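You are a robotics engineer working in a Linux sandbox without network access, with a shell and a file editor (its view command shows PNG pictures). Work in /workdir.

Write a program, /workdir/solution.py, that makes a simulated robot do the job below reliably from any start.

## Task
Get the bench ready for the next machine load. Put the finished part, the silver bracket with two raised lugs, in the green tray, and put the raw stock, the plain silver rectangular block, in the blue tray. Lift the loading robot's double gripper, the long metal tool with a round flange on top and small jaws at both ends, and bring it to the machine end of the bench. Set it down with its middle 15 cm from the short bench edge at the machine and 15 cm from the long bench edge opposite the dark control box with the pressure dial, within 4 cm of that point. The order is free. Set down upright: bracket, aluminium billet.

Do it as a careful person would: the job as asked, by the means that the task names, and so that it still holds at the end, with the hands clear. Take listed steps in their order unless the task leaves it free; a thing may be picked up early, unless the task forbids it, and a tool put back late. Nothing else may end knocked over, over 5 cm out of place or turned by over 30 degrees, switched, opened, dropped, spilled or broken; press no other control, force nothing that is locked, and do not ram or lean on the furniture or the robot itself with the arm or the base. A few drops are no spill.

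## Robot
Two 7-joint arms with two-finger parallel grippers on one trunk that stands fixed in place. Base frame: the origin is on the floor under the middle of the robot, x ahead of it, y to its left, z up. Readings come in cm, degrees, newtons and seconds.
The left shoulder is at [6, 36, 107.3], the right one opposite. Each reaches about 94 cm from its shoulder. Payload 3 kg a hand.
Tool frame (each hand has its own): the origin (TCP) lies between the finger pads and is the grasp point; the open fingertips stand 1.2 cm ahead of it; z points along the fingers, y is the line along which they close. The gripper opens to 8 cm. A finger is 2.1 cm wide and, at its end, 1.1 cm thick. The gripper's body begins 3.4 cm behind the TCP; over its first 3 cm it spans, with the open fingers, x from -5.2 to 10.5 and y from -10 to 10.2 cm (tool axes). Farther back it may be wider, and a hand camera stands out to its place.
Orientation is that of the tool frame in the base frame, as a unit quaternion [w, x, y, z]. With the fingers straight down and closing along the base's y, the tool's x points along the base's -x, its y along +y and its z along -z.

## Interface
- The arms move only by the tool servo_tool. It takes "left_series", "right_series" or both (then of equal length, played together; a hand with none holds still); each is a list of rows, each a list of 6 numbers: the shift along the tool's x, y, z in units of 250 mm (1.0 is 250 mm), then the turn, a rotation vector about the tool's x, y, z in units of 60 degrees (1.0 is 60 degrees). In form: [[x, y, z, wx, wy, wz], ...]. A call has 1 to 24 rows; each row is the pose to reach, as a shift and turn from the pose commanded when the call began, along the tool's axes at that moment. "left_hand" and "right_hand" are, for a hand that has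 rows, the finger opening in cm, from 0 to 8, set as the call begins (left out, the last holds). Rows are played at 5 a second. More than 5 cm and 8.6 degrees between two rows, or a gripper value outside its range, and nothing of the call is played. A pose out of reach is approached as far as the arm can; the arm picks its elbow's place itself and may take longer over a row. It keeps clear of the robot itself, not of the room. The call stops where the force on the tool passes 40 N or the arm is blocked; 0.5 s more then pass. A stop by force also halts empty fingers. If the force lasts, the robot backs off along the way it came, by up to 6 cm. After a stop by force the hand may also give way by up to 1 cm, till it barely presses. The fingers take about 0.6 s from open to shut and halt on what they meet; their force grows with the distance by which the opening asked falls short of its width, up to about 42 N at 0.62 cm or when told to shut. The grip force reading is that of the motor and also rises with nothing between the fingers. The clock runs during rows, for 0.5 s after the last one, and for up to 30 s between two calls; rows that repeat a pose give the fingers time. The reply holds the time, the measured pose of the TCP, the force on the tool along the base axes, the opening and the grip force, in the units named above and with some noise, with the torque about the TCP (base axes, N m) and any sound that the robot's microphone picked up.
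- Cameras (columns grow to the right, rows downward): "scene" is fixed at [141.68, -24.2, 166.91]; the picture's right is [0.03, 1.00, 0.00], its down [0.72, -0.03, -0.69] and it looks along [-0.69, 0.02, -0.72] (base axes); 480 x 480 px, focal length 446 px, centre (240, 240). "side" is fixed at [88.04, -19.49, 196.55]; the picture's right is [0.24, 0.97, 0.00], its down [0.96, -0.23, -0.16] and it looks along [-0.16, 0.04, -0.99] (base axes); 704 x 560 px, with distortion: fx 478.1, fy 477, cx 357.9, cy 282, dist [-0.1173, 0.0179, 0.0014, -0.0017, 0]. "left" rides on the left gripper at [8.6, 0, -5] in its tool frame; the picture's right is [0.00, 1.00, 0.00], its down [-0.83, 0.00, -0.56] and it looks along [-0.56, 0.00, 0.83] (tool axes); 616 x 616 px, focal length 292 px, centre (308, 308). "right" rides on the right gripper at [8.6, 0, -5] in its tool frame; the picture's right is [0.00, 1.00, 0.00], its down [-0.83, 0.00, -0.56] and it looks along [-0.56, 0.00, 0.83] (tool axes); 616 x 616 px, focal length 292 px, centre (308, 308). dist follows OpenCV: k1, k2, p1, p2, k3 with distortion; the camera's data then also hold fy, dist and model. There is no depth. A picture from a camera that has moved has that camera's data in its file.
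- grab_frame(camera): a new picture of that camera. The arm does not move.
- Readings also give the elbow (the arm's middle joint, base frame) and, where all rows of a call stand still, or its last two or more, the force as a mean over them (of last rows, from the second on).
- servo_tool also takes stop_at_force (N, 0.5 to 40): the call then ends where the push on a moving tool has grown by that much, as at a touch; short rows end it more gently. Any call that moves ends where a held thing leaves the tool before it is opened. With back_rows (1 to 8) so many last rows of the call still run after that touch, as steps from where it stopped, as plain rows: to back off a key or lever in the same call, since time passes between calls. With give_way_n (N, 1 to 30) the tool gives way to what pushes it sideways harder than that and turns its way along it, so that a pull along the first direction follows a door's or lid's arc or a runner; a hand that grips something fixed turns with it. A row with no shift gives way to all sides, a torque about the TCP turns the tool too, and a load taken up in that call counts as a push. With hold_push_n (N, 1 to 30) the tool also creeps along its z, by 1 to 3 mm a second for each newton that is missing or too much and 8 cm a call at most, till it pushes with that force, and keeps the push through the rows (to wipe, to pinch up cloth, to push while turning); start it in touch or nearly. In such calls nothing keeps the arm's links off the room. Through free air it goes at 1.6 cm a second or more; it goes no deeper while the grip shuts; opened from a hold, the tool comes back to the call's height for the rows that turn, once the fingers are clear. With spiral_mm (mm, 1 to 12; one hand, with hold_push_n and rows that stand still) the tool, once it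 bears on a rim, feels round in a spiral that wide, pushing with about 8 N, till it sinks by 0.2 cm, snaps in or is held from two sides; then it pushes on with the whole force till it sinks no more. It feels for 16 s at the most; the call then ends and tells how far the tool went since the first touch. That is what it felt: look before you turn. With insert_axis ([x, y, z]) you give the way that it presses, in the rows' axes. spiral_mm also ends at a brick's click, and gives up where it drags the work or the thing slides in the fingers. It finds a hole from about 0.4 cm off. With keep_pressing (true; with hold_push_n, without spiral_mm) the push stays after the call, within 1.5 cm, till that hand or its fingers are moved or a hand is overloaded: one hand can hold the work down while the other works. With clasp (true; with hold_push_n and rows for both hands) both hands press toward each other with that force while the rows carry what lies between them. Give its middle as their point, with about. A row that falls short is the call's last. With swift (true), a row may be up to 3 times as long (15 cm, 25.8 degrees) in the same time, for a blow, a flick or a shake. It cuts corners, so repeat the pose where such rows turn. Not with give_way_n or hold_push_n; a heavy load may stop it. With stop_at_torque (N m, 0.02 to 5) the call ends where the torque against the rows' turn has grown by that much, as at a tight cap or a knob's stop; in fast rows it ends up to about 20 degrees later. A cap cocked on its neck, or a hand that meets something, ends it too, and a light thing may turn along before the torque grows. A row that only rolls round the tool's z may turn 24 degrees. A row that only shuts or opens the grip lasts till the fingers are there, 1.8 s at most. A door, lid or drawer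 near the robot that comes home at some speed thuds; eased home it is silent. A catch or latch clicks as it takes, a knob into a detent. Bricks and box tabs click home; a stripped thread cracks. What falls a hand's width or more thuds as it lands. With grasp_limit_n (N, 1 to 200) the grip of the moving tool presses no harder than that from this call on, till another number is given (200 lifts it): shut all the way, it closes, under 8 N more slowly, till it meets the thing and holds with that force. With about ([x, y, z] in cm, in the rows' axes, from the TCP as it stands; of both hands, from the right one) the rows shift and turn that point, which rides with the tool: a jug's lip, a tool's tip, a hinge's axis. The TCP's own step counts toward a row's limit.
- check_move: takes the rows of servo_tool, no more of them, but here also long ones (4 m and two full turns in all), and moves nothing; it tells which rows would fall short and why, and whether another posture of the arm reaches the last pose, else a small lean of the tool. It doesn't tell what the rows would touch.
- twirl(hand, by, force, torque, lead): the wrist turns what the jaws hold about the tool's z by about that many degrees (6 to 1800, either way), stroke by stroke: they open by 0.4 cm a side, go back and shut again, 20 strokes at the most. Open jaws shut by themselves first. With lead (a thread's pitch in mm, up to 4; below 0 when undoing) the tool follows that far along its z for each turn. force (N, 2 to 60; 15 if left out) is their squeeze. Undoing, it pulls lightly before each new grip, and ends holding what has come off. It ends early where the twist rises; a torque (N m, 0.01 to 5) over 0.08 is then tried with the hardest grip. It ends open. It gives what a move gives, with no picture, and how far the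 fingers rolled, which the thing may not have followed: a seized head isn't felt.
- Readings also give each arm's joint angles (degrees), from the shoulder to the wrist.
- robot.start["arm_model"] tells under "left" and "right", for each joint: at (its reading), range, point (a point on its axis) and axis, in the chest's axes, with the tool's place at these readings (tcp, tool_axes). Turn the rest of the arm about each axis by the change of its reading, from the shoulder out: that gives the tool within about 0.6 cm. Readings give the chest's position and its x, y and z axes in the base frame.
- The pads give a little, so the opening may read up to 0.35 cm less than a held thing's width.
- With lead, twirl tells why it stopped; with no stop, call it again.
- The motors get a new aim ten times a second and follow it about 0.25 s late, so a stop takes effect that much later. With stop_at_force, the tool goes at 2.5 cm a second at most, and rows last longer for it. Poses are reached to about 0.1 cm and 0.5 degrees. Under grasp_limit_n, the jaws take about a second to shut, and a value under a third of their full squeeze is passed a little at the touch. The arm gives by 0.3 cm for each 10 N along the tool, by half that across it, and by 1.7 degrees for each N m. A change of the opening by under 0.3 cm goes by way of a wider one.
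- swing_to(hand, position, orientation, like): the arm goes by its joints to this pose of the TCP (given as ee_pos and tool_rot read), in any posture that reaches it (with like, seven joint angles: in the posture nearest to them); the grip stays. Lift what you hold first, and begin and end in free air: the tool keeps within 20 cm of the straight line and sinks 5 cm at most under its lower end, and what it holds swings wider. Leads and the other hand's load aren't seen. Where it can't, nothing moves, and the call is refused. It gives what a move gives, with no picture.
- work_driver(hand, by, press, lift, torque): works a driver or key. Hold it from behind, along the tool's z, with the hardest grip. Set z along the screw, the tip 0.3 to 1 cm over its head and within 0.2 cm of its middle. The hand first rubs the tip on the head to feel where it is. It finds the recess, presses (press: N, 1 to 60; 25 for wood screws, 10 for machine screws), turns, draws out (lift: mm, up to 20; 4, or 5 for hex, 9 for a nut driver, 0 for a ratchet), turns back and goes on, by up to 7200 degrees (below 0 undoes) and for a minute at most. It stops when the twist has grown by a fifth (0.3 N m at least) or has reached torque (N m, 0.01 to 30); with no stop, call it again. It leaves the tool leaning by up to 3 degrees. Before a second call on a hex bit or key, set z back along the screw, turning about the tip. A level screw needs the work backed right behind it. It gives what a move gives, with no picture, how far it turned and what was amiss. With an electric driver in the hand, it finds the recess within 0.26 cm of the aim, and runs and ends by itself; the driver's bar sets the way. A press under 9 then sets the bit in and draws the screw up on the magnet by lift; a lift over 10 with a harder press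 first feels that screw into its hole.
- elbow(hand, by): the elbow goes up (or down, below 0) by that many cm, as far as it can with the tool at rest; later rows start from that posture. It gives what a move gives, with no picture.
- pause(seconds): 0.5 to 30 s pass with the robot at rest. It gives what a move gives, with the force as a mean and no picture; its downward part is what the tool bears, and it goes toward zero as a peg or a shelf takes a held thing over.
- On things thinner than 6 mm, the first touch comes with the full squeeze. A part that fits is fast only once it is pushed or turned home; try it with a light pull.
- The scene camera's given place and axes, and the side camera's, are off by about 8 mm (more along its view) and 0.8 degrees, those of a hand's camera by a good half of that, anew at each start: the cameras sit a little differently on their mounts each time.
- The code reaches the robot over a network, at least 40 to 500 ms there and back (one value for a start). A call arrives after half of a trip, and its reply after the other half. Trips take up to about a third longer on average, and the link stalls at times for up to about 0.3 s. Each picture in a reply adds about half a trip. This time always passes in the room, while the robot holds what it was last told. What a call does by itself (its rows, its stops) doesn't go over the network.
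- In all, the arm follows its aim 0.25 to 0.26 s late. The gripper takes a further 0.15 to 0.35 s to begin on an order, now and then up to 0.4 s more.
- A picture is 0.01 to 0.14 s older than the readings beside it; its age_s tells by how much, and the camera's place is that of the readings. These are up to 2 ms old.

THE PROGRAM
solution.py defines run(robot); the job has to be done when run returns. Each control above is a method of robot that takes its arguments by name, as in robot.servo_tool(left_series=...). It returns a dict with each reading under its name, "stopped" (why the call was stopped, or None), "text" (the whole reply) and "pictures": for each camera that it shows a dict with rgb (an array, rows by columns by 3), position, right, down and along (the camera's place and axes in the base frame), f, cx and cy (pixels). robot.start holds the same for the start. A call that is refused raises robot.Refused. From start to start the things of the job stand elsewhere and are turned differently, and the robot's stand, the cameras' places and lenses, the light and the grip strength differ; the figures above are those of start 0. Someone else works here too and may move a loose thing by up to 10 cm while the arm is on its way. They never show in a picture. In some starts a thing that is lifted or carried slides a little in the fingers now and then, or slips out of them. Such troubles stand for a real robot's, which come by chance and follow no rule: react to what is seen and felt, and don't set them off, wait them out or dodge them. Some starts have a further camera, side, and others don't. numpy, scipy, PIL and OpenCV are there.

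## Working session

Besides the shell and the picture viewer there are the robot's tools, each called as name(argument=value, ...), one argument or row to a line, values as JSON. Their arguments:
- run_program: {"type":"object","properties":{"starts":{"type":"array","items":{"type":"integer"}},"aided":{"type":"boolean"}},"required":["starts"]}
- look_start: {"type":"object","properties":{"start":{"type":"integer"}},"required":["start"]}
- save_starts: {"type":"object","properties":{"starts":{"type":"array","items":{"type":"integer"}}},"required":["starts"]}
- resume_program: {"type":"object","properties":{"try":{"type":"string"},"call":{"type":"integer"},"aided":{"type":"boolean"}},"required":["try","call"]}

Start 0 reads:
t: 0.0
left_ee_pos: [48.41, 3.13, 113.88]
left_tool_rot: [0.0, 0.0, 1.0, 0.0]
left_ft_force: [0.3, -0.5, -0.1]
left_ft_torque: [-0.01, 0.0, 0.0]
left_finger_gap: 8.0
left_gripper_force: 0.0
left_joint angles: [32.7, -4.3, 4.9, 113.5, 0.4, 70.8, 37.5]
left_elbow: [10.4, 32.35, 139.47]
right_ee_pos: [44.66, -40.82, 116.91]
right_tool_rot: [0.0, 0.0, 1.0, 0.0]
right_ft_force: [0.1, -0.1, -1.2]
right_ft_torque: [-0.04, 0.02, -0.01]
right_finger_gap: 8.0
right_gripper_force: 0.0
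right_joint angles: [-5.3, -30.8, -1.5, 134.5, -0.8, 76.4, -6.4]
right_elbow: [-3.38, -35.32, 138.73]
chest position: [-0.02, -0.0, 107.3]
chest axes: [[1.0, 0.0, 0.0], [0.0, 1.0, 0.0], [0.0, 0.0, 1.0]]
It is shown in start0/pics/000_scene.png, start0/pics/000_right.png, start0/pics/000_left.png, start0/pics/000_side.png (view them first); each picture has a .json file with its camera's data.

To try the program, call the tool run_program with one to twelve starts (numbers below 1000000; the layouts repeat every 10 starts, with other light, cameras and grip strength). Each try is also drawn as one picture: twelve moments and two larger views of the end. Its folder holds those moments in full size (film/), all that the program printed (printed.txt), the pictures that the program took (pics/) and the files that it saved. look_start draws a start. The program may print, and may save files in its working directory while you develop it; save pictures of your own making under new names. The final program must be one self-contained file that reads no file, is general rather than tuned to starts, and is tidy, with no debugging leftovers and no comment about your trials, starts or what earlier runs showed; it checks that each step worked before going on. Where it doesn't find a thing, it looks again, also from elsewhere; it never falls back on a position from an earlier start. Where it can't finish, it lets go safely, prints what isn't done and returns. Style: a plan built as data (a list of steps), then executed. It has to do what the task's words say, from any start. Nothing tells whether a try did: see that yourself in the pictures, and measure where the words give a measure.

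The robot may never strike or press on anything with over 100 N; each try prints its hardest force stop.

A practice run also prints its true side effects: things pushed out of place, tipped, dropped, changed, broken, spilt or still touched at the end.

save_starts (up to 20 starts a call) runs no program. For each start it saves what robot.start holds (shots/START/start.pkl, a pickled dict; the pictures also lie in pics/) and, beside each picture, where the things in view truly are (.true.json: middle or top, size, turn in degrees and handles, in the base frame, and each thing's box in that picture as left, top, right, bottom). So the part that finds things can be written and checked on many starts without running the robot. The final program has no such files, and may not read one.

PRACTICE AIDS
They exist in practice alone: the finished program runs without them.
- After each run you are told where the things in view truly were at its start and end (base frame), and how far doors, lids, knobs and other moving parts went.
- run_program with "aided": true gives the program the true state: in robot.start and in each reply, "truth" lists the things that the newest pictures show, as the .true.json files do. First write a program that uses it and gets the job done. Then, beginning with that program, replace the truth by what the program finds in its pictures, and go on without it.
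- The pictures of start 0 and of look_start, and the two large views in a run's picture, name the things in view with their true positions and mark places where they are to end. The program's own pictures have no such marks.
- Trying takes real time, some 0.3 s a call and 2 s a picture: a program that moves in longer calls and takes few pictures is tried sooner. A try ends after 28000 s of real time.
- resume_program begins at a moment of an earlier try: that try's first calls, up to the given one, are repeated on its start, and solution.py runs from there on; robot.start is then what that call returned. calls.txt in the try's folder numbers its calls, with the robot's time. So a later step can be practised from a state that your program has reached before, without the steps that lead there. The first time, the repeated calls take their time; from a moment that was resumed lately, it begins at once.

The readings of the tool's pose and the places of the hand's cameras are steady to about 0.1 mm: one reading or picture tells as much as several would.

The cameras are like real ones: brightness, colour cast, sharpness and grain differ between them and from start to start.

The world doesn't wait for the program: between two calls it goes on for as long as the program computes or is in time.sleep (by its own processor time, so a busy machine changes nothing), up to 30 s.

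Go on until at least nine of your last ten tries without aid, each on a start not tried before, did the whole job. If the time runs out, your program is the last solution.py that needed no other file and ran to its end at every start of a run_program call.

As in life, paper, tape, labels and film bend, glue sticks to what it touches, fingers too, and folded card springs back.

```bash
cd /workdir; ls -laR . | head -50; cat start0/pics/*.json; nproc; free -g; python3 -c "import cv2,scipy,numpy;print(cv2.__version__,scipy.__version__,numpy.__version__)"; pip list 2>/dev/null
```

```text
.:
total 16
drwxr-xr-x  4 agent agent 4096 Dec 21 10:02 .
drwxr-xr-x 22 root  root  4096 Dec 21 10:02 ..
drwxr-xr-x  2 agent agent 4096 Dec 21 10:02 pics
drwxr-xr-x  3 agent agent 4096 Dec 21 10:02 start0

./pics:
total 8
drwxr-xr-x 2 agent agent 4096 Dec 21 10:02 .
drwxr-xr-x 4 agent agent 4096 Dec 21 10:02 ..

./start0:
total 12
drwxr-xr-x 3 agent agent 4096 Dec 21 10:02 .
drwxr-xr-x 4 agent agent 4096 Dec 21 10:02 ..
drwxr-xr-x 2 agent agent 4096 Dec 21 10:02 pics

./start0/pics:
total 1780
drwxr-xr-x 2 agent agent   4096 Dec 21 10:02 .
drwxr-xr-x 3 agent agent   4096 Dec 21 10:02 ..
-rw-r--r-- 1 agent agent    190 Jan  1  1970 000_left.json
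-rw-r--r-- 1 agent agent 456288 Jan  1  1970 000_left.png
-rw-r--r-- 1 agent agent    194 Jan  1  1970 000_right.json
-rw-r--r-- 1 agent agent 457672 Jan  1  1970 000_right.png
-rw-r--r-- 1 agent agent    194 Jan  1  1970 000_scene.json
-rw-r--r-- 1 agent agent 362272 Jan  1  1970 000_scene.png
-rw-r--r-- 1 agent agent    275 Jan  1  1970 000_side.json
-rw-r--r-- 1 agent agent 514855 Jan  1  1970 000_side.png
{"position": [39.75, 3.29, 118.96], "right": [0.0004, 1.0, 0.0003], "down": [0.8265, -0.0005, 0.5629], "along": [0.5629, -0.0, -0.8265], "f": 291.5, "cx": 308.0, "cy": 308.0, "age_s": 0.035}{"position": [35.98, -40.73, 121.95], "right": [0.0002, 1.0, 0.0004], "down": [0.8268, -0.0003, 0.5626], "along": [0.5626, 0.0002, -0.8268], "f": 291.5, "cx": 308.0, "cy": 308.0, "age_s": 0.045}{"position": [141.68, -24.2, 166.91], "right": [0.0346, 0.9994, 0.0], "down": [0.7224, -0.025, -0.691], "along": [-0.6906, 0.0239, -0.7229], "f": 446.4, "cx": 240.0, "cy": 240.0, "age_s": 0.035}{"position": [88.04, -19.49, 196.55], "right": [0.2355, 0.9719, 0.0], "down": [0.9588, -0.2323, -0.1633], "along": [-0.1587, 0.0385, -0.9866], "f": 478.1, "cx": 357.9, "cy": 282.0, "fy": 477.0, "dist": [-0.1173, 0.0179, 0.0014, -0.0017, 0], "model": "radial", "age_s": 0.054}2
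               total        used        free      shared  buff/cache   available
Mem:               3           0           3           0           0           3
Swap:              0           0           0
4.12.0 1.16.1 2.3.5
```

View /workdir/start0/pics/000_scene.png

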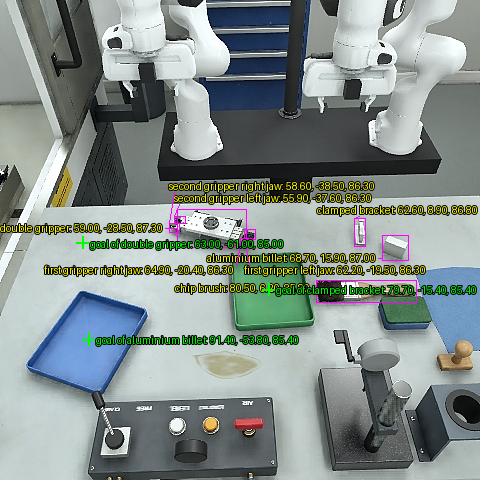

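View /workdir/start0/pics/000_side.png

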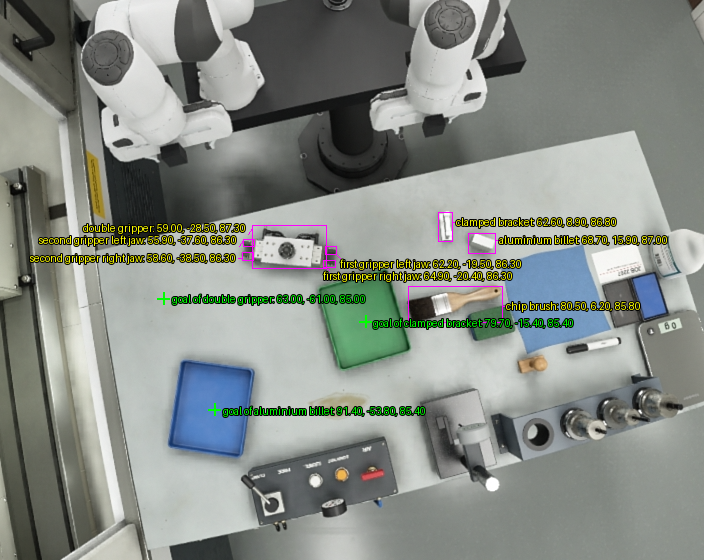

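View /workdir/start0/pics/000_left.png

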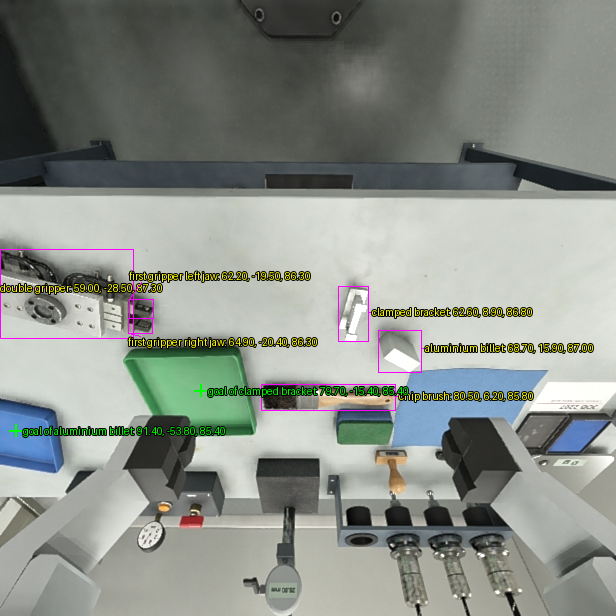

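View /workdir/start0/pics/000_right.png

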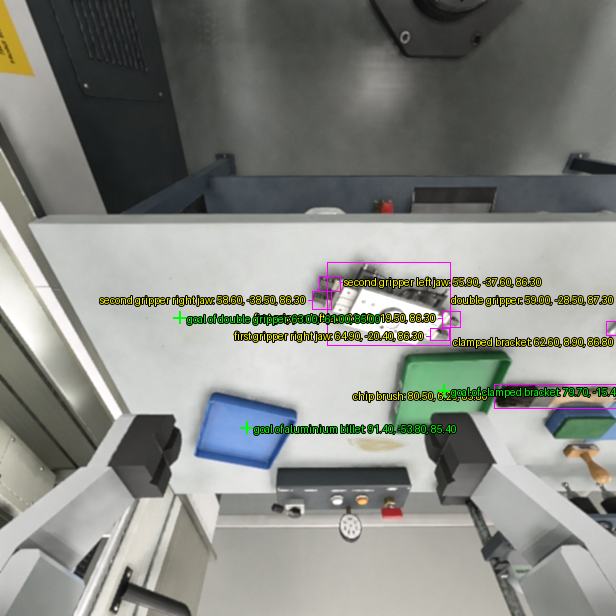

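save_starts(
  starts=[0,1,2,3,4,5,6,7,8,9,10,11,12,13,14,15,16,17,18,19],
)

```text
shots/0: start.pkl, pics/000_scene.true.json, pics/000_right.true.json, pics/000_left.true.json, pics/000_side.true.json
shots/1: start.pkl, pics/000_scene.true.json, pics/000_right.true.json, pics/000_left.true.json, pics/000_side.true.json
shots/2: start.pkl, pics/000_scene.true.json, pics/000_right.true.json, pics/000_left.true.json, pics/000_side.true.json
shots/3: start.pkl, pics/000_scene.true.json, pics/000_right.true.json, pics/000_left.true.json, pics/000_side.true.json
shots/4: start.pkl, pics/000_scene.true.json, pics/000_right.true.json, pics/000_left.true.json, pics/000_side.true.json
shots/5: start.pkl, pics/000_scene.true.json, pics/000_right.true.json, pics/000_left.true.json, pics/000_side.true.json
shots/6: start.pkl, pics/000_scene.true.json, pics/000_right.true.json, pics/000_left.true.json, pics/000_side.true.json
shots/7: start.pkl, pics/000_scene.true.json, pics/000_right.true.json, pics/000_left.true.json, pics/000_side.true.json
shots/8: start.pkl, pics/000_scene.true.json, pics/000_right.true.json, pics/000_left.true.json, pics/000_side.true.json
shots/9: start.pkl, pics/000_scene.true.json, pics/000_right.true.json, pics/000_left.true.json, pics/000_side.true.json
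shots/10: start.pkl, pics/000_scene.true.json, pics/000_right.true.json, pics/000_left.true.json, pics/000_side.true.json
shots/11: start.pkl, pics/000_scene.true.json, pics/000_right.true.json, pics/000_left.true.json, pics/000_side.true.json
shots/12: start.pkl, pics/000_scene.true.json, pics/000_right.true.json, pics/000_left.true.json, pics/000_side.true.json
shots/13: start.pkl, pics/000_scene.true.json, pics/000_right.true.json, pics/000_left.true.json, pics/000_side.true.json
shots/14: start.pkl, pics/000_scene.true.json, pics/000_right.true.json, pics/000_left.true.json, pics/000_side.true.json
shots/15: start.pkl, pics/000_scene.true.json, pics/000_right.true.json, pics/000_left.true.json, pics/000_side.true.json
shots/16: start.pkl, pics/000_scene.true.json, pics/000_right.true.json, pics/000_left.true.json, pics/000_side.true.json
shots/17: start.pkl, pics/000_scene.true.json, pics/000_right.true.json, pics/000_left.true.json, pics/000_side.true.json
shots/18: start.pkl, pics/000_scene.true.json, pics/000_right.true.json, pics/000_left.true.json, pics/000_side.true.json
shots/19: start.pkl, pics/000_scene.true.json, pics/000_right.true.json, pics/000_left.true.json, pics/000_side.true.json
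```

```bash
cd /workdir; ls shots/0 shots/0/pics; cat shots/0/pics/000_scene.true.json; python3 -c "
import pickle
s=pickle.load(open('shots/0/start.pkl','rb'))
for k,v in s.items():
    if k=='pictures':
        for c,p in v.items(): print(c,{a:(b if a!='rgb' else b.shape) for a,b in p.items()})
    else: print(k,repr(v))
"
```

```text
shots/0:
pics
start.pkl

shots/0/pics:
000_left.json
000_left.png
000_left.true.json
000_right.json
000_right.png
000_right.true.json
000_scene.json
000_scene.png
000_scene.true.json
000_side.json
000_side.png
000_side.true.json
{"time_s": 0.0, "things": [{"name": "clamped bracket", "centre": [62.6, 8.9, 86.8], "size": [2.4, 6.6, 3.6], "yaw": -99.0, "tilt": 0, "foot_top_z": [85.0, 88.6], "box": [354, 218, 365, 246]}, {"name": "out tray", "top": [79.7, -15.4, 85.4], "size": [16.3, 19.3], "yaw": -87.0}, {"name": "aluminium billet", "centre": [68.7, 15.9, 87.0], "size": [5.0, 2.2, 4.0], "yaw": 56.0, "tilt": 0, "foot_top_z": [85.0, 89.0], "box": [382, 235, 408, 260]}, {"name": "tray", "top": [91.4, -53.8, 85.4], "size": [16.3, 19.3], "yaw": -110.0}, {"name": "double gripper", "centre": [59.0, -28.5, 87.3], "size": [16.8, 9.1, 4.6], "yaw": -109.0, "tilt": 0, "foot_top_z": [85.0, 89.6], "box": [177, 209, 246, 247]}, {"name": "loading bench top", "top": [84.0, -5.0, 85.0], "size": [70.0, 138.0], "yaw": -180.0}, {"name": "second gripper left jaw", "centre": [55.9, -37.6, 86.3], "moves": "slides", "axis": [0.94, -0.33, 0.0], "now": 0.0, "shut_open": [0.0, 0.5], "box": [174, 216, 185, 223]}, {"name": "second gripper right jaw", "centre": [58.6, -38.5, 86.3], "moves": "slides", "axis": [-0.94, 0.33, 0.0], "now": 0.0, "shut_open": [0.0, 0.5], "box": [169, 223, 179, 232]}, {"name": "first gripper left jaw", "centre": [62.2, -19.5, 86.3], "moves": "slides",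 "axis": [0.94, -0.33, 0.0], "now": 0.0, "shut_open": [0.0, 0.5], "box": [244, 229, 255, 239]}, {"name": "first gripper right jaw", "centre": [64.9, -20.4, 86.3], "moves": "slides", "axis": [-0.94, 0.33, 0.0], "now": 0.0, "shut_open": [0.0, 0.5], "box": [240, 238, 251, 246]}, {"name": "chip brush", "centre": [80.5, 6.2, 85.8], "size": [22.0, 5.1, 1.7], "yaw": -90.0, "tilt": 0, "foot_top_z": [85.0, 86.7], "handles": [[80.5, 12.6, 85.8]], "box": [316, 280, 416, 302]}]}stopped None
text 't: 0.0\nleft_ee_pos: [48.41, 3.13, 113.88]\nleft_tool_rot: [0.0, 0.0, 1.0, 0.0]\nleft_ft_force: [0.3, -0.5, -0.1]\nleft_ft_torque: [-0.01, 0.0, 0.0]\nleft_finger_gap: 8.0\nleft_gripper_force: 0.0\nleft_joint angles: [32.7, -4.3, 4.9, 113.5, 0.4, 70.8, 37.5]\nleft_elbow: [10.4, 32.35, 139.47]\nright_ee_pos: [44.66, -40.82, 116.91]\nright_tool_rot: [0.0, 0.0, 1.0, 0.0]\nright_ft_force: [0.1, -0.1, -1.2]\nright_ft_torque: [-0.04, 0.02, -0.01]\nright_finger_gap: 8.0\nright_gripper_force: 0.0\nright_joint angles: [-5.3, -30.8, -1.5, 134.5, -0.8, 76.4, -6.4]\nright_elbow: [-3.38, -35.32, 138.73]\nchest position: [-0.02, -0.0, 107.3]\nchest axes: [[1.0, 0.0, 0.0], [0.0, 1.0, 0.0], [0.0, 0.0, 1.0]]'
t 0.0
left_ee_pos [48.41, 3.13, 113.88]
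left_tool_rot [0.0, 0.0, 1.0, 0.0]
left_ft_force [0.3, -0.5, -0.1]
left_ft_torque [-0.01, 0.0, 0.0]
left_finger_gap 8.0
left_gripper_force 0.0
left_joint angles [32.7, -4.3, 4.9, 113.5, 0.4, 70.8, 37.5]
left_elbow [10.4, 32.35, 139.47]
right_ee_pos [44.66, -40.82, 116.91]
right_tool_rot [0.0, 0.0, 1.0, 0.0]
right_ft_force [0.1, -0.1, -1.2]
right_ft_torque [-0.04, 0.02, -0.01]
right_finger_gap 8.0
right_gripper_force 0.0
right_joint angles [-5.3, -30.8, -1.5, 134.5, -0.8, 76.4, -6.4]
right_elbow [-3.38, -35.32, 138.73]
chest position [-0.02, -0.0, 107.3]
chest axes [[1.0, 0.0, 0.0], [0.0, 1.0, 0.0], [0.0, 0.0, 1.0]]
scene {'position': array([141.68, -24.2 , 166.91]), 'right': array([0.0346, 0.9994, 0.    ]), 'down': array([ 0.7224, -0.025 , -0.691 ]), 'along': array([-0.6906,  0.0239, -0.7229]), 'f': 446.4, 'cx': 240.0, 'cy': 240.0, 'age_s': 0.035, 'rgb': (480, 480, 3)}
right {'position': array([ 35.98, -40.73, 121.95]), 'right': array([2.e-04, 1.e+00, 4.e-04]), 'down': array([ 8.268e-01, -3.000e-04,  5.626e-01]), 'along': array([ 5.626e-01,  2.000e-04, -8.268e-01]), 'f': 291.5, 'cx': 308.0, 'cy': 308.0, 'age_s': 0.045, 'rgb': (616, 616, 3)}
left {'position': array([ 39.75,   3.29, 118.96]), 'right': array([4.e-04, 1.e+00, 3.e-04]), 'down': array([ 8.265e-01, -5.000e-04,  5.629e-01]), 'along': array([ 0.5629, -0.    , -0.8265]), 'f': 291.5, 'cx': 308.0, 'cy': 308.0, 'age_s': 0.035, 'rgb': (616, 616, 3)}
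side {'position': array([ 88.04, -19.49, 196.55]), 'right': array([0.2355, 0.9719, 0.    ]), 'down': array([ 0.9588, -0.2323, -0.1633]), 'along': array([-0.1587,  0.0385, -0.9866]), 'f': 478.1, 'cx': 357.9, 'cy': 282.0, 'fy': 477.0, 'dist': array([-0.1173,  0.0179,  0.0014, -0.0017,  0.    ]), 'model': 'radial', 'age_s': 0.054, 'rgb': (560, 704, 3)}
arm_model {'left': {'at': [32.74, -4.3, 4.87, 113.51, 0.38, 70.76, 37.46], 'range': [[-164.0, 164.0], [-99.0, 99.0], [-164.0, 164.0], [6.0, 174.0], [-164.0, 164.0], [-33.0, 179.0], [-209.0, 119.0]], 'point': [[6.0, 36.0, 0.0], [6.0, 36.0, 0.0], [4.01, 37.28, 31.51], [10.52, 32.26, 32.13], [41.43, 8.51, 27.27], [41.43, 8.51, 27.27], [48.41, 3.15, 16.57]], 'axis': [[0.0, 0.0, -1.0], [0.5408, 0.8411, 0.0], [0.063, -0.0405, -0.9972], [0.61, 0.7924, 0.0064], [-0.7494, 0.5743, 0.3294], [0.6083, 0.7937, 0.0], [-0.0001, 0.0, 1.0]], 'slides': [False, False, False, False, False, False, False], 'tcp': [48.41, 3.15, 6.57], 'tool_axes': [[-1.0, 0.0001, -0.0001], [0.0001, 1.0, 0.0], [0.0001, 0.0, -1.0]]}, 'right': {'at': [-5.27, -30.84, -1.49, 134.47, -0.78, 76.38, -6.37], 'range': [[-164.0, 164.0], [-99.0, 99.0], [-164.0, 164.0], [6.0, 174.0], [-164.0, 164.0], [-33.0, 179.0], [-209.0, 119.0]], 'point': [[6.0, -36.0, 0.0], [6.0, -36.0, 0.0], [-10.13, -34.51, 27.13], [-3.1, -35.38, 31.36], [35.91, -39.84, 30.32], [35.91, -39.84, 30.32], [44.65, -40.82, 19.62]], 'axis': [[0.0, 0.0, 1.0], [0.0919, 0.9958, 0.0], [-0.5104, 0.0471, 0.8586], [0.1142, 0.9934, 0.0134], [0.9658, -0.1078, -0.2359], [0.111, 0.9938, 0.0001], [-0.0003, 0.0002, -1.0]], 'slides': [False, False, False, False, False, False, False], 'tcp': [44.65, -40.82, 9.62], 'tool_axes': [[-1.0, 0.0, 0.0003], [0.0, 1.0, 0.0002], [-0.0003, 0.0002, -1.0]]}}
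```

```bash
cd /workdir; cat > mont.py <<'E'
import pickle,cv2,numpy as np
for cam,cols,name in (('scene',4,'m_scene'),('side',3,'m_side')):
    ims=[]
    for i in range(12 if cam=='scene' else 9):
        s=pickle.load(open(f'shots/{i}/start.pkl','rb'))
        if cam in s['pictures']:
            im=s['pictures'][cam]['rgb'][:,:,::-1].copy()
            im=cv2.resize(im,(480,480) if cam=='scene' else (660,525))
            cv2.putText(im,str(i),(5,25),0,1,(0,0,255),2); ims.append(im)
    while len(ims)%cols: ims.append(ims[0]*0)
    cv2.imwrite(name+'.png',np.vstack([np.hstack(ims[i:i+cols]) for i in range(0,len(ims),cols)]))
E
python3 mont.py
```

```text
(no output)
```

View /workdir/m_scene.png

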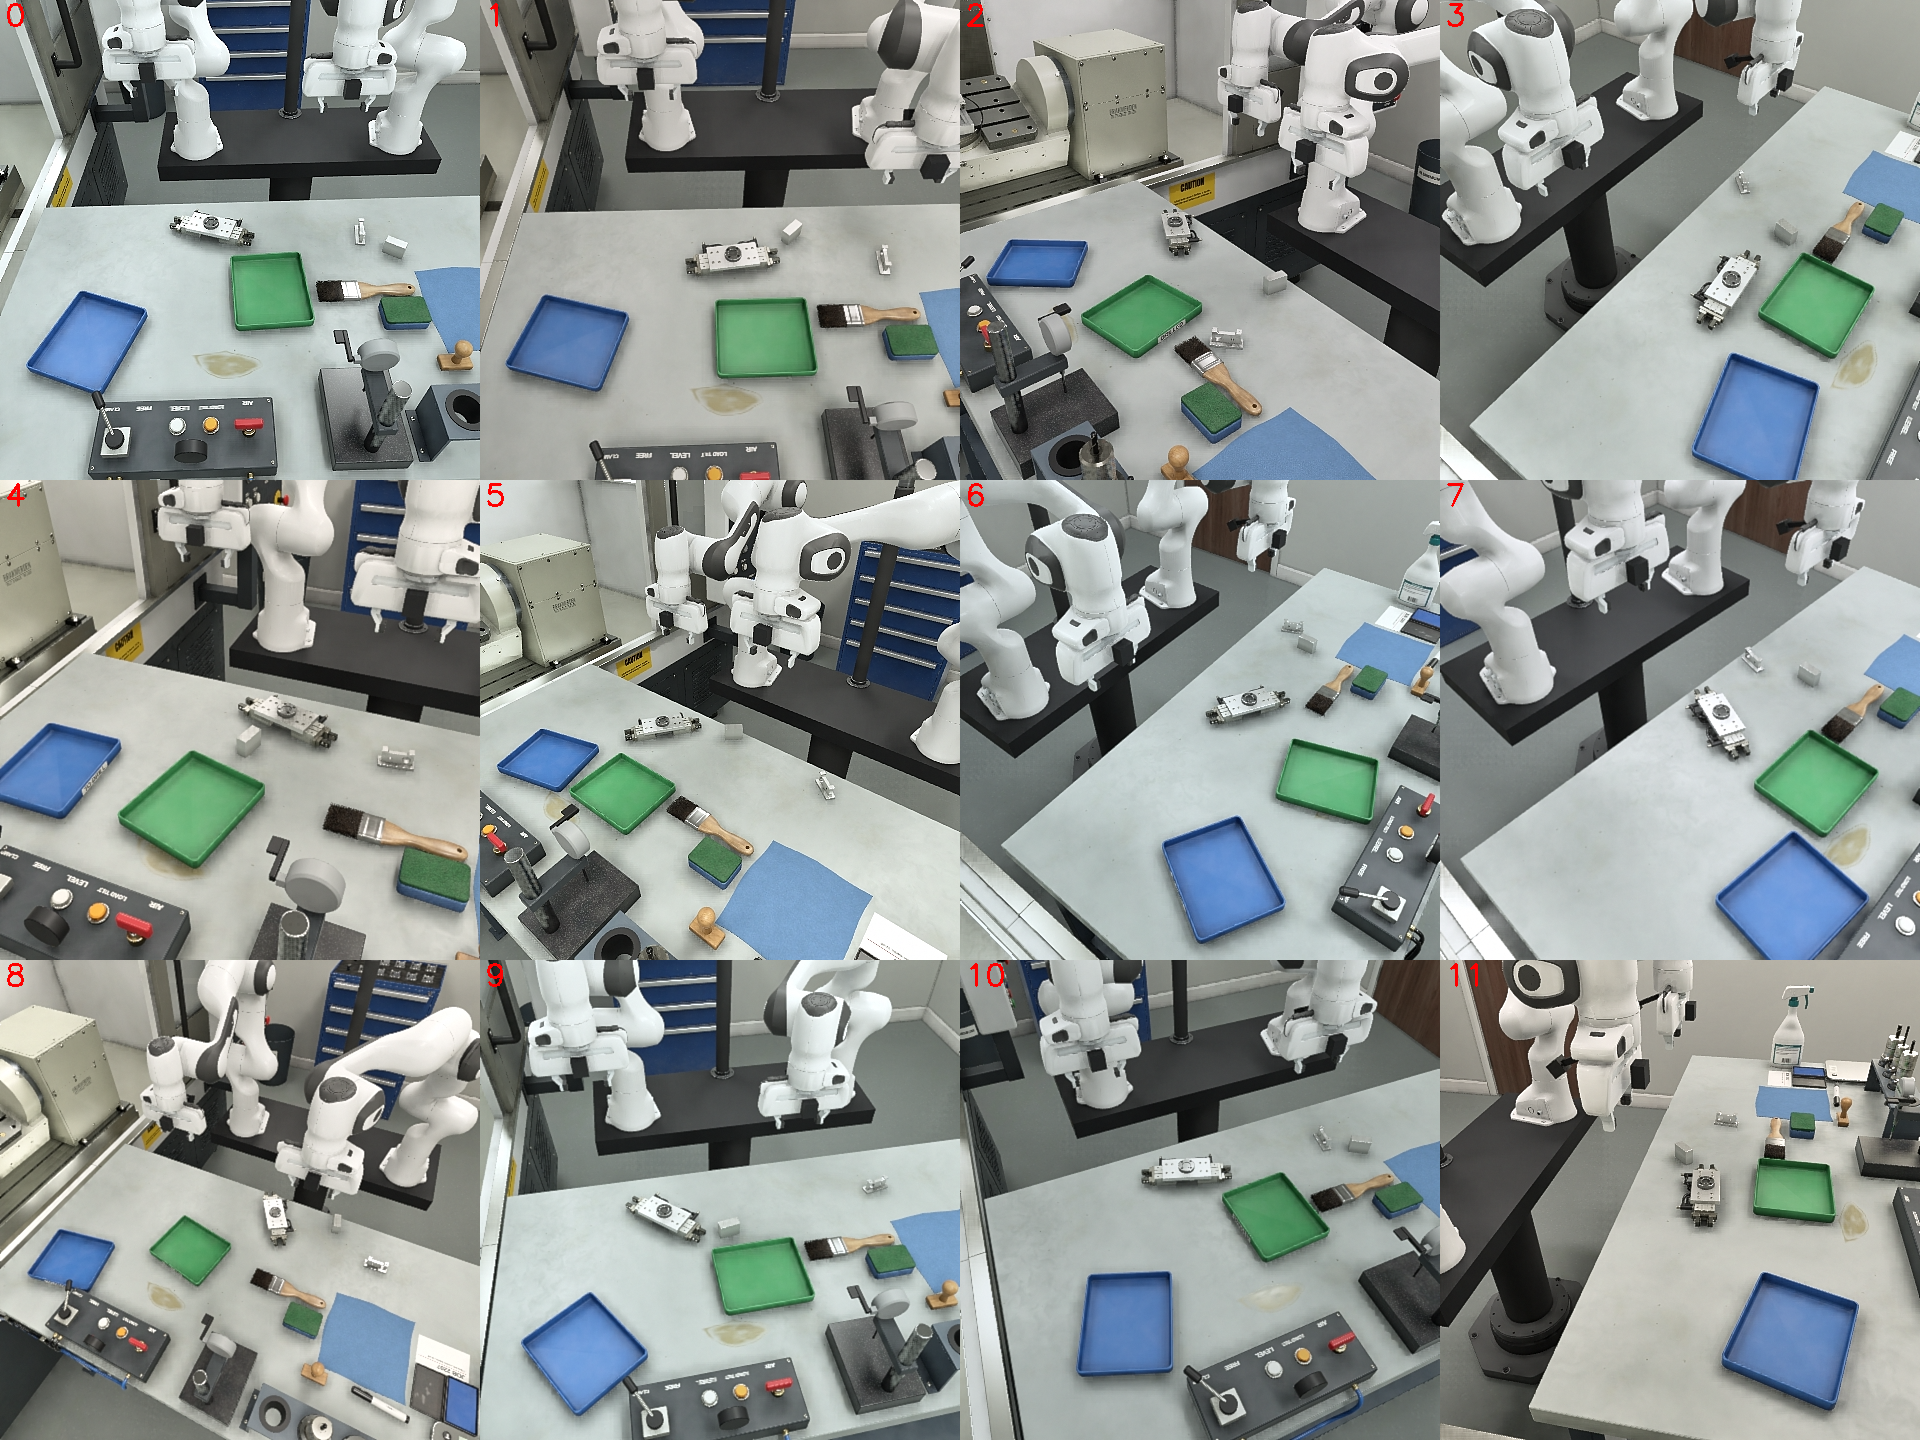

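```bash
cd /workdir; cat > tab.py <<'E'
import pickle,json,glob,sys,numpy as np
def truth(i):
    T={}
    for f in glob.glob(f'shots/{i}/pics/*.true.json'):
        for t in json.load(open(f))['things']: T[t['name']]=t
    return T
if __name__=='__main__':
  for i in range(int(sys.argv[1]),int(sys.argv[2])):
    s=pickle.load(open(f'shots/{i}/start.pkl','rb')); T=truth(i)
    print(i,'L',s['left_ee_pos'],s['left_tool_rot'],'R',s['right_ee_pos'],s['right_tool_rot'],'chest',s['chest position'],list(s['pictures']), 'f',s['pictures']['left']['f'],s['pictures']['right']['f'])
    for n in ('clamped bracket','aluminium billet','double gripper','out tray','tray','loading bench top'):
        t=T.get(n)
        print('    ',n,t and (t.get('centre',t.get('top')),t['size'],t['yaw']))
E
python3 tab.py 0 20
```

```text
0 L [48.41, 3.13, 113.88] [0.0, 0.0, 1.0, 0.0] R [44.66, -40.82, 116.91] [0.0, 0.0, 1.0, 0.0] chest [-0.02, -0.0, 107.3] ['scene', 'right', 'left', 'side'] f 291.5 291.5
     clamped bracket ([62.6, 8.9, 86.8], [2.4, 6.6, 3.6], -99.0)
     aluminium billet ([68.7, 15.9, 87.0], [5.0, 2.2, 4.0], 56.0)
     double gripper ([59.0, -28.5, 87.3], [16.8, 9.1, 4.6], -109.0)
     out tray ([79.7, -15.4, 85.4], [16.3, 19.3], -87.0)
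     tray ([91.4, -53.8, 85.4], [16.3, 19.3], -110.0)
     loading bench top ([84.0, -5.0, 85.0], [70.0, 138.0], -180.0)
1 L [67.79, 14.97, 114.94] [0.0, 0.001, 1.0, 0.0] R [41.31, -34.84, 115.03] [0.0, 0.0, 1.0, 0.0] chest [-0.01, -0.0, 107.31] ['scene', 'right', 'left', 'side'] f 291.5 291.5
     clamped bracket ([66.6, 18.1, 86.8], [2.4, 6.6, 3.6], 84.0)
     aluminium billet ([58.1, -2.7, 87.0], [5.0, 2.2, 4.0], -46.0)
     double gripper ([64.3, -17.7, 87.3], [16.8, 9.1, 4.6], -84.0)
     out tray ([85.0, -12.0, 85.4], [16.3, 19.3], 180.0)
     tray ([84.7, -52.2, 85.4], [16.3, 19.3], 164.0)
     loading bench top ([84.0, 0.0, 85.0], [70.0, 138.0], 180.0)
2 L [48.41, -3.32, 113.68] [0.0, 0.0, 1.0, 0.0] R [37.54, -37.09, 111.96] [0.0, 0.0, 1.0, 0.0] chest [-0.02, 0.01, 107.32] ['scene', 'right', 'left', 'side'] f 291.5 291.5
     clamped bracket ([73.5, 0.0, 86.8], [2.4, 6.6, 3.6], -134.0)
     aluminium billet ([53.3, -7.7, 87.0], [5.0, 2.2, 4.0], -9.0)
     double gripper ([56.2, -40.2, 87.3], [16.8, 9.1, 4.6], -117.0)
     out tray ([82.4, -17.1, 85.4], [16.3, 19.3], 102.0)
     tray ([91.9, -48.3, 85.4], [16.3, 19.3], -129.0)
     loading bench top ([84.0, -5.0, 85.0], [70.0, 138.0], -180.0)
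3 L [59.04, 9.96, 108.88] [0.0, 0.0, 1.0, 0.0] R [43.51, -37.74, 110.8] [0.0, 0.0, 1.0, 0.0] chest [-0.01, 0.01, 107.3] ['scene', 'right', 'left', 'side'] f 291.5 291.5
     clamped bracket ([57.8, 6.4, 86.8], [2.4, 6.6, 3.6], 45.0)
     aluminium billet ([75.6, -3.7, 87.0], [5.0, 2.2, 4.0], 164.0)
     double gripper ([72.3, -24.6, 87.3], [16.8, 9.1, 4.6], -86.0)
     out tray ([90.0, -17.0, 85.4], [16.3, 19.3], 180.0)
     tray ([92.7, -45.6, 85.4], [16.3, 19.3], 13.0)
     loading bench top ([89.0, -5.0, 85.0], [70.0, 138.0], -180.0)
4 L [59.37, 1.65, 111.32] [0.0, 0.0, 1.0, 0.0] R [39.75, -44.21, 110.32] [0.0, 0.0, 1.0, 0.0] chest [0.0, 0.01, 107.31] ['scene', 'right', 'left', 'side'] f 291.5 291.5
     clamped bracket ([62.7, 4.2, 86.8], [2.4, 6.6, 3.6], 8.0)
     aluminium billet ([68.4, -23.1, 87.0], [5.0, 2.2, 4.0], -17.0)
     double gripper ([57.5, -18.2, 87.3], [16.8, 9.1, 4.6], -105.0)
     out tray ([86.3, -26.4, 85.4], [16.3, 19.3], -103.0)
     tray ([87.2, -54.4, 85.4], [16.3, 19.3], 91.0)
     loading bench top ([84.0, -5.0, 85.0], [70.0, 138.0], -180.0)
5 L [54.81, -1.08, 116.84] [0.0, 0.0, 1.0, 0.0] R [45.49, -37.31, 107.67] [0.0, 0.0, 1.0, 0.0] chest [0.01, -0.01, 107.3] ['scene', 'right', 'left', 'side'] f 291.5 291.5
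     clamped bracket ([54.5, 17.0, 86.8], [2.4, 6.6, 3.6], 139.0)
     aluminium billet ([51.4, -12.8, 87.0], [5.0, 2.2, 4.0], -50.0)
     double gripper ([60.8, -31.6, 87.3], [16.8, 9.1, 4.6], -38.0)
     out tray ([85.0, -22.0, 85.4], [16.3, 19.3], 180.0)
     tray ([88.8, -46.3, 85.4], [16.3, 19.3], -165.0)
     loading bench top ([84.0, -10.0, 85.0], [70.0, 138.0], -180.0)
6 L [52.27, 16.83, 111.52] [0.0, 0.0, 1.0, 0.0] R [52.77, -38.7, 111.18] [0.0, 0.0, 1.0, 0.0] chest [-0.02, -0.01, 107.31] ['scene', 'right', 'left', 'side'] f 291.5 291.5
     clamped bracket ([58.5, 28.6, 86.8], [2.4, 6.6, 3.6], -68.0)
     aluminium billet ([66.3, 23.0, 87.0], [5.0, 2.2, 4.0], -5.0)
     double gripper ([65.6, -8.2, 87.3], [16.8, 9.1, 4.6], -123.0)
     out tray ([93.2, -17.4, 85.4], [16.3, 19.3], 107.0)
     tray ([87.2, -49.7, 85.4], [16.3, 19.3], -121.0)
     loading bench top ([84.0, 0.0, 85.0], [70.0, 138.0], -180.0)
7 L [61.26, 9.93, 112.16] [0.0, 0.0, 1.0, 0.0] R [45.47, -29.65, 117.74] [0.0, 0.0, 1.0, 0.0] chest [-0.02, -0.01, 107.3] ['scene', 'right', 'left', 'side'] f 291.5 291.5
     clamped bracket ([52.7, 3.3, 86.8], [2.4, 6.6, 3.6], 74.0)
     aluminium billet ([66.2, 7.9, 87.0], [5.0, 2.2, 4.0], -6.0)
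     double gripper ([59.8, -19.3, 87.3], [16.8, 9.1, 4.6], -24.0)
     out tray ([85.0, -17.0, 85.4], [16.3, 19.3], 180.0)
     tray ([96.0, -40.9, 85.4], [16.3, 19.3], 174.0)
     loading bench top ([84.0, -5.0, 85.0], [70.0, 138.0], -180.0)
8 L [66.46, 9.61, 115.49] [0.0, 0.0, 1.0, 0.0] R [56.7, -36.89, 109.29] [0.0, 0.0, 1.0, 0.0] chest [0.02, 0.0, 107.31] ['scene', 'right', 'left', 'side'] f 291.5 291.5
     clamped bracket ([61.9, 32.8, 86.8], [2.4, 6.6, 3.6], 2.0)
     aluminium billet ([52.6, 17.8, 87.0], [5.0, 2.2, 4.0], -168.0)
     double gripper ([57.4, -0.5, 87.3], [16.8, 9.1, 4.6], -149.0)
     out tray ([80.6, -21.0, 85.4], [16.3, 19.3], -11.0)
     tray ([99.1, -51.9, 85.4], [16.3, 19.3], 10.0)
     loading bench top ([84.0, 0.0, 85.0], [70.0, 138.0], -180.0)
9 L [58.96, 2.48, 107.84] [0.0, 0.0, 1.0, 0.0] R [48.77, -44.78, 117.05] [-0.001, 0.0, 1.0, 0.001] chest [0.02, -0.01, 107.31] ['scene', 'right', 'left', 'side'] f 291.5 291.5
     clamped bracket ([63.1, 25.4, 86.8], [2.4, 6.6, 3.6], -169.0)
     aluminium billet ([70.9, -16.5, 87.0], [5.0, 2.2, 4.0], 98.0)
     double gripper ([63.3, -30.3, 87.3], [16.8, 9.1, 4.6], -133.0)
     out tray ([85.0, -12.0, 85.4], [16.3, 19.3], 180.0)
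     tray ([95.8, -51.2, 85.4], [16.3, 19.3], -56.0)
     loading bench top ([84.0, 0.0, 85.0], [70.0, 138.0], -180.0)
10 L [62.33, 1.76, 111.24] [0.0, 0.0, 1.0, 0.0] R [45.63, -43.64, 109.11] [0.0, 0.0, 1.0, 0.0] chest [-0.01, 0.01, 107.3] ['scene', 'right', 'left', 'side'] f 291.5 291.5
     clamped bracket ([62.6, 8.9, 86.8], [2.4, 6.6, 3.6], -99.0)
     aluminium billet ([68.7, 15.9, 87.0], [5.0, 2.2, 4.0], 56.0)
     double gripper ([59.0, -28.5, 87.3], [16.8, 9.1, 4.6], -109.0)
     out tray ([79.7, -15.4, 85.4], [16.3, 19.3], -87.0)
     tray ([91.4, -53.8, 85.4], [16.3, 19.3], -110.0)
     loading bench top ([84.0, -5.0, 85.0], [70.0, 138.0], -180.0)
11 L [53.28, 9.97, 111.44] [0.0, 0.0, 1.0, 0.0] R [52.79, -34.03, 113.7] [0.0, 0.0, 1.0, 0.0] chest [0.02, 0.02, 107.32] ['scene', 'right', 'left', 'side'] f 291.5 291.5
     clamped bracket ([66.6, 18.1, 86.8], [2.4, 6.6, 3.6], 84.0)
     aluminium billet ([58.1, -2.7, 87.0], [5.0, 2.2, 4.0], -46.0)
     double gripper ([64.3, -17.7, 87.3], [16.8, 9.1, 4.6], -84.0)
     out tray ([85.0, -12.0, 85.4], [16.3, 19.3], 180.0)
     tray ([84.7, -52.2, 85.4], [16.3, 19.3], 165.0)
     loading bench top ([84.0, 0.0, 85.0], [70.0, 138.0], -180.0)
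12 L [45.24, 50.94, 109.73] [0.0, 0.0, 1.0, 0.0] R [47.55, -45.56, 113.97] [-0.001, 0.001, 1.0, 0.001] chest [-0.0, 0.01, 107.28] ['scene', 'right', 'left', 'side'] f 291.5 291.5
     clamped bracket ([73.5, 0.0, 86.8], [2.4, 6.6, 3.6], -134.0)
     aluminium billet ([53.3, -7.7, 87.0], [5.0, 2.2, 4.0], -9.0)
     double gripper ([56.2, -40.2, 87.3], [16.8, 9.1, 4.6], -117.0)
     out tray ([82.4, -17.1, 85.4], [16.3, 19.3], 102.0)
     tray ([91.9, -48.3, 85.4], [16.3, 19.3], -129.0)
     loading bench top ([84.0, -5.0, 85.0], [70.0, 138.0], -180.0)
13 L [60.56, 9.79, 114.72] [0.0, 0.0, 1.0, 0.0] R [48.36, -46.6, 114.51] [0.0, 0.0, 1.0, 0.0] chest [-0.01, 0.01, 107.3] ['scene', 'right', 'left', 'side'] f 291.5 291.5
     clamped bracket ([57.8, 6.4, 86.8], [2.4, 6.6, 3.6], 45.0)
     aluminium billet ([75.6, -3.7, 87.0], [5.0, 2.2, 4.0], 164.0)
     double gripper ([72.3, -24.6, 87.3], [16.8, 9.1, 4.6], -86.0)
     out tray ([90.0, -17.0, 85.4], [16.3, 19.3], 180.0)
     tray ([92.7, -45.6, 85.4], [16.3, 19.3], 13.0)
     loading bench top ([89.0, -5.0, 85.0], [70.0, 138.0], -180.0)
14 L [48.47, -2.23, 108.08] [0.0, 0.0, 1.0, 0.0] R [45.07, -47.48, 118.15] [0.0, 0.0, 1.0, 0.0] chest [0.0, 0.01, 107.3] ['scene', 'right', 'left', 'side'] f 291.5 291.5
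     clamped bracket ([62.7, 4.2, 86.8], [2.4, 6.6, 3.6], 8.0)
     aluminium billet ([68.4, -23.1, 87.0], [5.0, 2.2, 4.0], -17.0)
     double gripper ([57.5, -18.2, 87.3], [16.8, 9.1, 4.6], -105.0)
     out tray ([86.3, -26.4, 85.4], [16.3, 19.3], -103.0)
     tray ([87.2, -54.4, 85.4], [16.3, 19.3], 91.0)
     loading bench top ([84.0, -5.0, 85.0], [70.0, 138.0], 180.0)
15 L [58.97, 0.59, 117.29] [0.0, 0.0, 1.0, 0.0] R [36.58, -40.3, 108.33] [0.0, 0.0, 1.0, 0.0] chest [0.0, -0.01, 107.29] ['scene', 'right', 'left', 'side'] f 291.5 291.5
     clamped bracket ([54.5, 17.0, 86.8], [2.4, 6.6, 3.6], 139.0)
     aluminium billet ([51.4, -12.8, 87.0], [5.0, 2.2, 4.0], -50.0)
     double gripper ([60.8, -31.6, 87.3], [16.8, 9.1, 4.6], -38.0)
     out tray ([85.0, -22.0, 85.4], [16.3, 19.3], 180.0)
     tray ([88.8, -46.3, 85.4], [16.3, 19.3], -165.0)
     loading bench top ([84.0, -10.0, 85.0], [70.0, 138.0], -180.0)
16 L [61.73, 10.51, 116.02] [0.0, 0.0, 1.0, 0.0] R [49.58, -35.54, 112.23] [0.0, 0.0, 1.0, 0.0] chest [0.01, 0.01, 107.3] ['scene', 'right', 'left', 'side'] f 291.5 291.5
     clamped bracket ([58.5, 28.6, 86.8], [2.4, 6.6, 3.6], -68.0)
     aluminium billet ([66.3, 23.0, 87.0], [5.0, 2.2, 4.0], -5.0)
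     double gripper ([65.6, -8.2, 87.3], [16.8, 9.1, 4.6], -123.0)
     out tray ([93.2, -17.4, 85.4], [16.3, 19.3], 107.0)
     tray ([87.2, -49.7, 85.4], [16.3, 19.3], -121.0)
     loading bench top ([84.0, 0.0, 85.0], [70.0, 138.0], -180.0)
17 L [61.29, 2.96, 107.98] [0.0, 0.0, 1.0, 0.0] R [45.86, -42.95, 109.23] [0.0, 0.0, 1.0, 0.0] chest [0.01, 0.01, 107.29] ['scene', 'right', 'left', 'side'] f 291.5 291.5
     clamped bracket ([52.7, 3.3, 86.8], [2.4, 6.6, 3.6], 74.0)
     aluminium billet ([66.2, 7.9, 87.0], [5.0, 2.2, 4.0], -6.0)
     double gripper ([59.8, -19.3, 87.3], [16.8, 9.1, 4.6], -24.0)
     out tray ([85.0, -17.0, 85.4], [16.3, 19.3], 180.0)
     tray ([96.0, -40.9, 85.4], [16.3, 19.3], 174.0)
     loading bench top ([84.0, -5.0, 85.0], [70.0, 138.0], -180.0)
18 L [68.05, 16.08, 111.08] [0.0, 0.0, 1.0, 0.0] R [59.23, -34.98, 112.98] [0.0, 0.0, 1.0, 0.0] chest [0.01, 0.0, 107.29] ['scene', 'right', 'left', 'side'] f 291.5 291.5
     clamped bracket ([61.9, 32.8, 86.8], [2.4, 6.6, 3.6], 1.0)
     aluminium billet ([52.6, 17.8, 87.0], [5.0, 2.2, 4.0], -168.0)
     double gripper ([57.4, -0.5, 87.3], [16.8, 9.1, 4.6], -149.0)
     out tray ([80.6, -21.0, 85.4], [16.3, 19.3], -11.0)
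     tray ([99.1, -51.9, 85.4], [16.3, 19.3], 10.0)
     loading bench top ([84.0, 0.0, 85.0], [70.0, 138.0], 180.0)
19 L [64.84, 4.82, 111.88] [0.0, 0.0, 1.0, 0.0] R [52.45, -42.72, 107.51] [0.0, 0.0, 1.0, 0.0] chest [0.01, 0.0, 107.3] ['scene', 'right', 'left', 'side'] f 291.5 291.5
     clamped bracket ([63.1, 25.4, 86.8], [2.4, 6.6, 3.6], -169.0)
     aluminium billet ([70.9, -16.5, 87.0], [5.0, 2.2, 4.0], 98.0)
     double gripper ([63.3, -30.3, 87.3], [16.8, 9.1, 4.6], -133.0)
     out tray ([85.0, -12.0, 85.4], [16.3, 19.3], 180.0)
     tray ([95.8, -51.2, 85.4], [16.3, 19.3], -56.0)
     loading bench top ([84.0, 0.0, 85.0], [70.0, 138.0], -180.0)
```

```bash
cd /workdir; cat > mont2.py <<'E'
import pickle,cv2,numpy as np
ims=[]
for i in range(1,7):
    s=pickle.load(open(f'shots/{i}/start.pkl','rb'))
    for cam in ('right','left'):
        im=s['pictures'][cam]['rgb'][:,:,::-1].copy()
        im=cv2.resize(im,(500,500))
        cv2.putText(im,str(i)+cam,(5,25),0,1,(0,0,255),2); ims.append(im)
cv2.imwrite('m_hand.png',np.vstack([np.hstack(ims[i:i+4]) for i in range(0,len(ims),4)]))
E
python3 mont2.py
```

```text
(no output)
```

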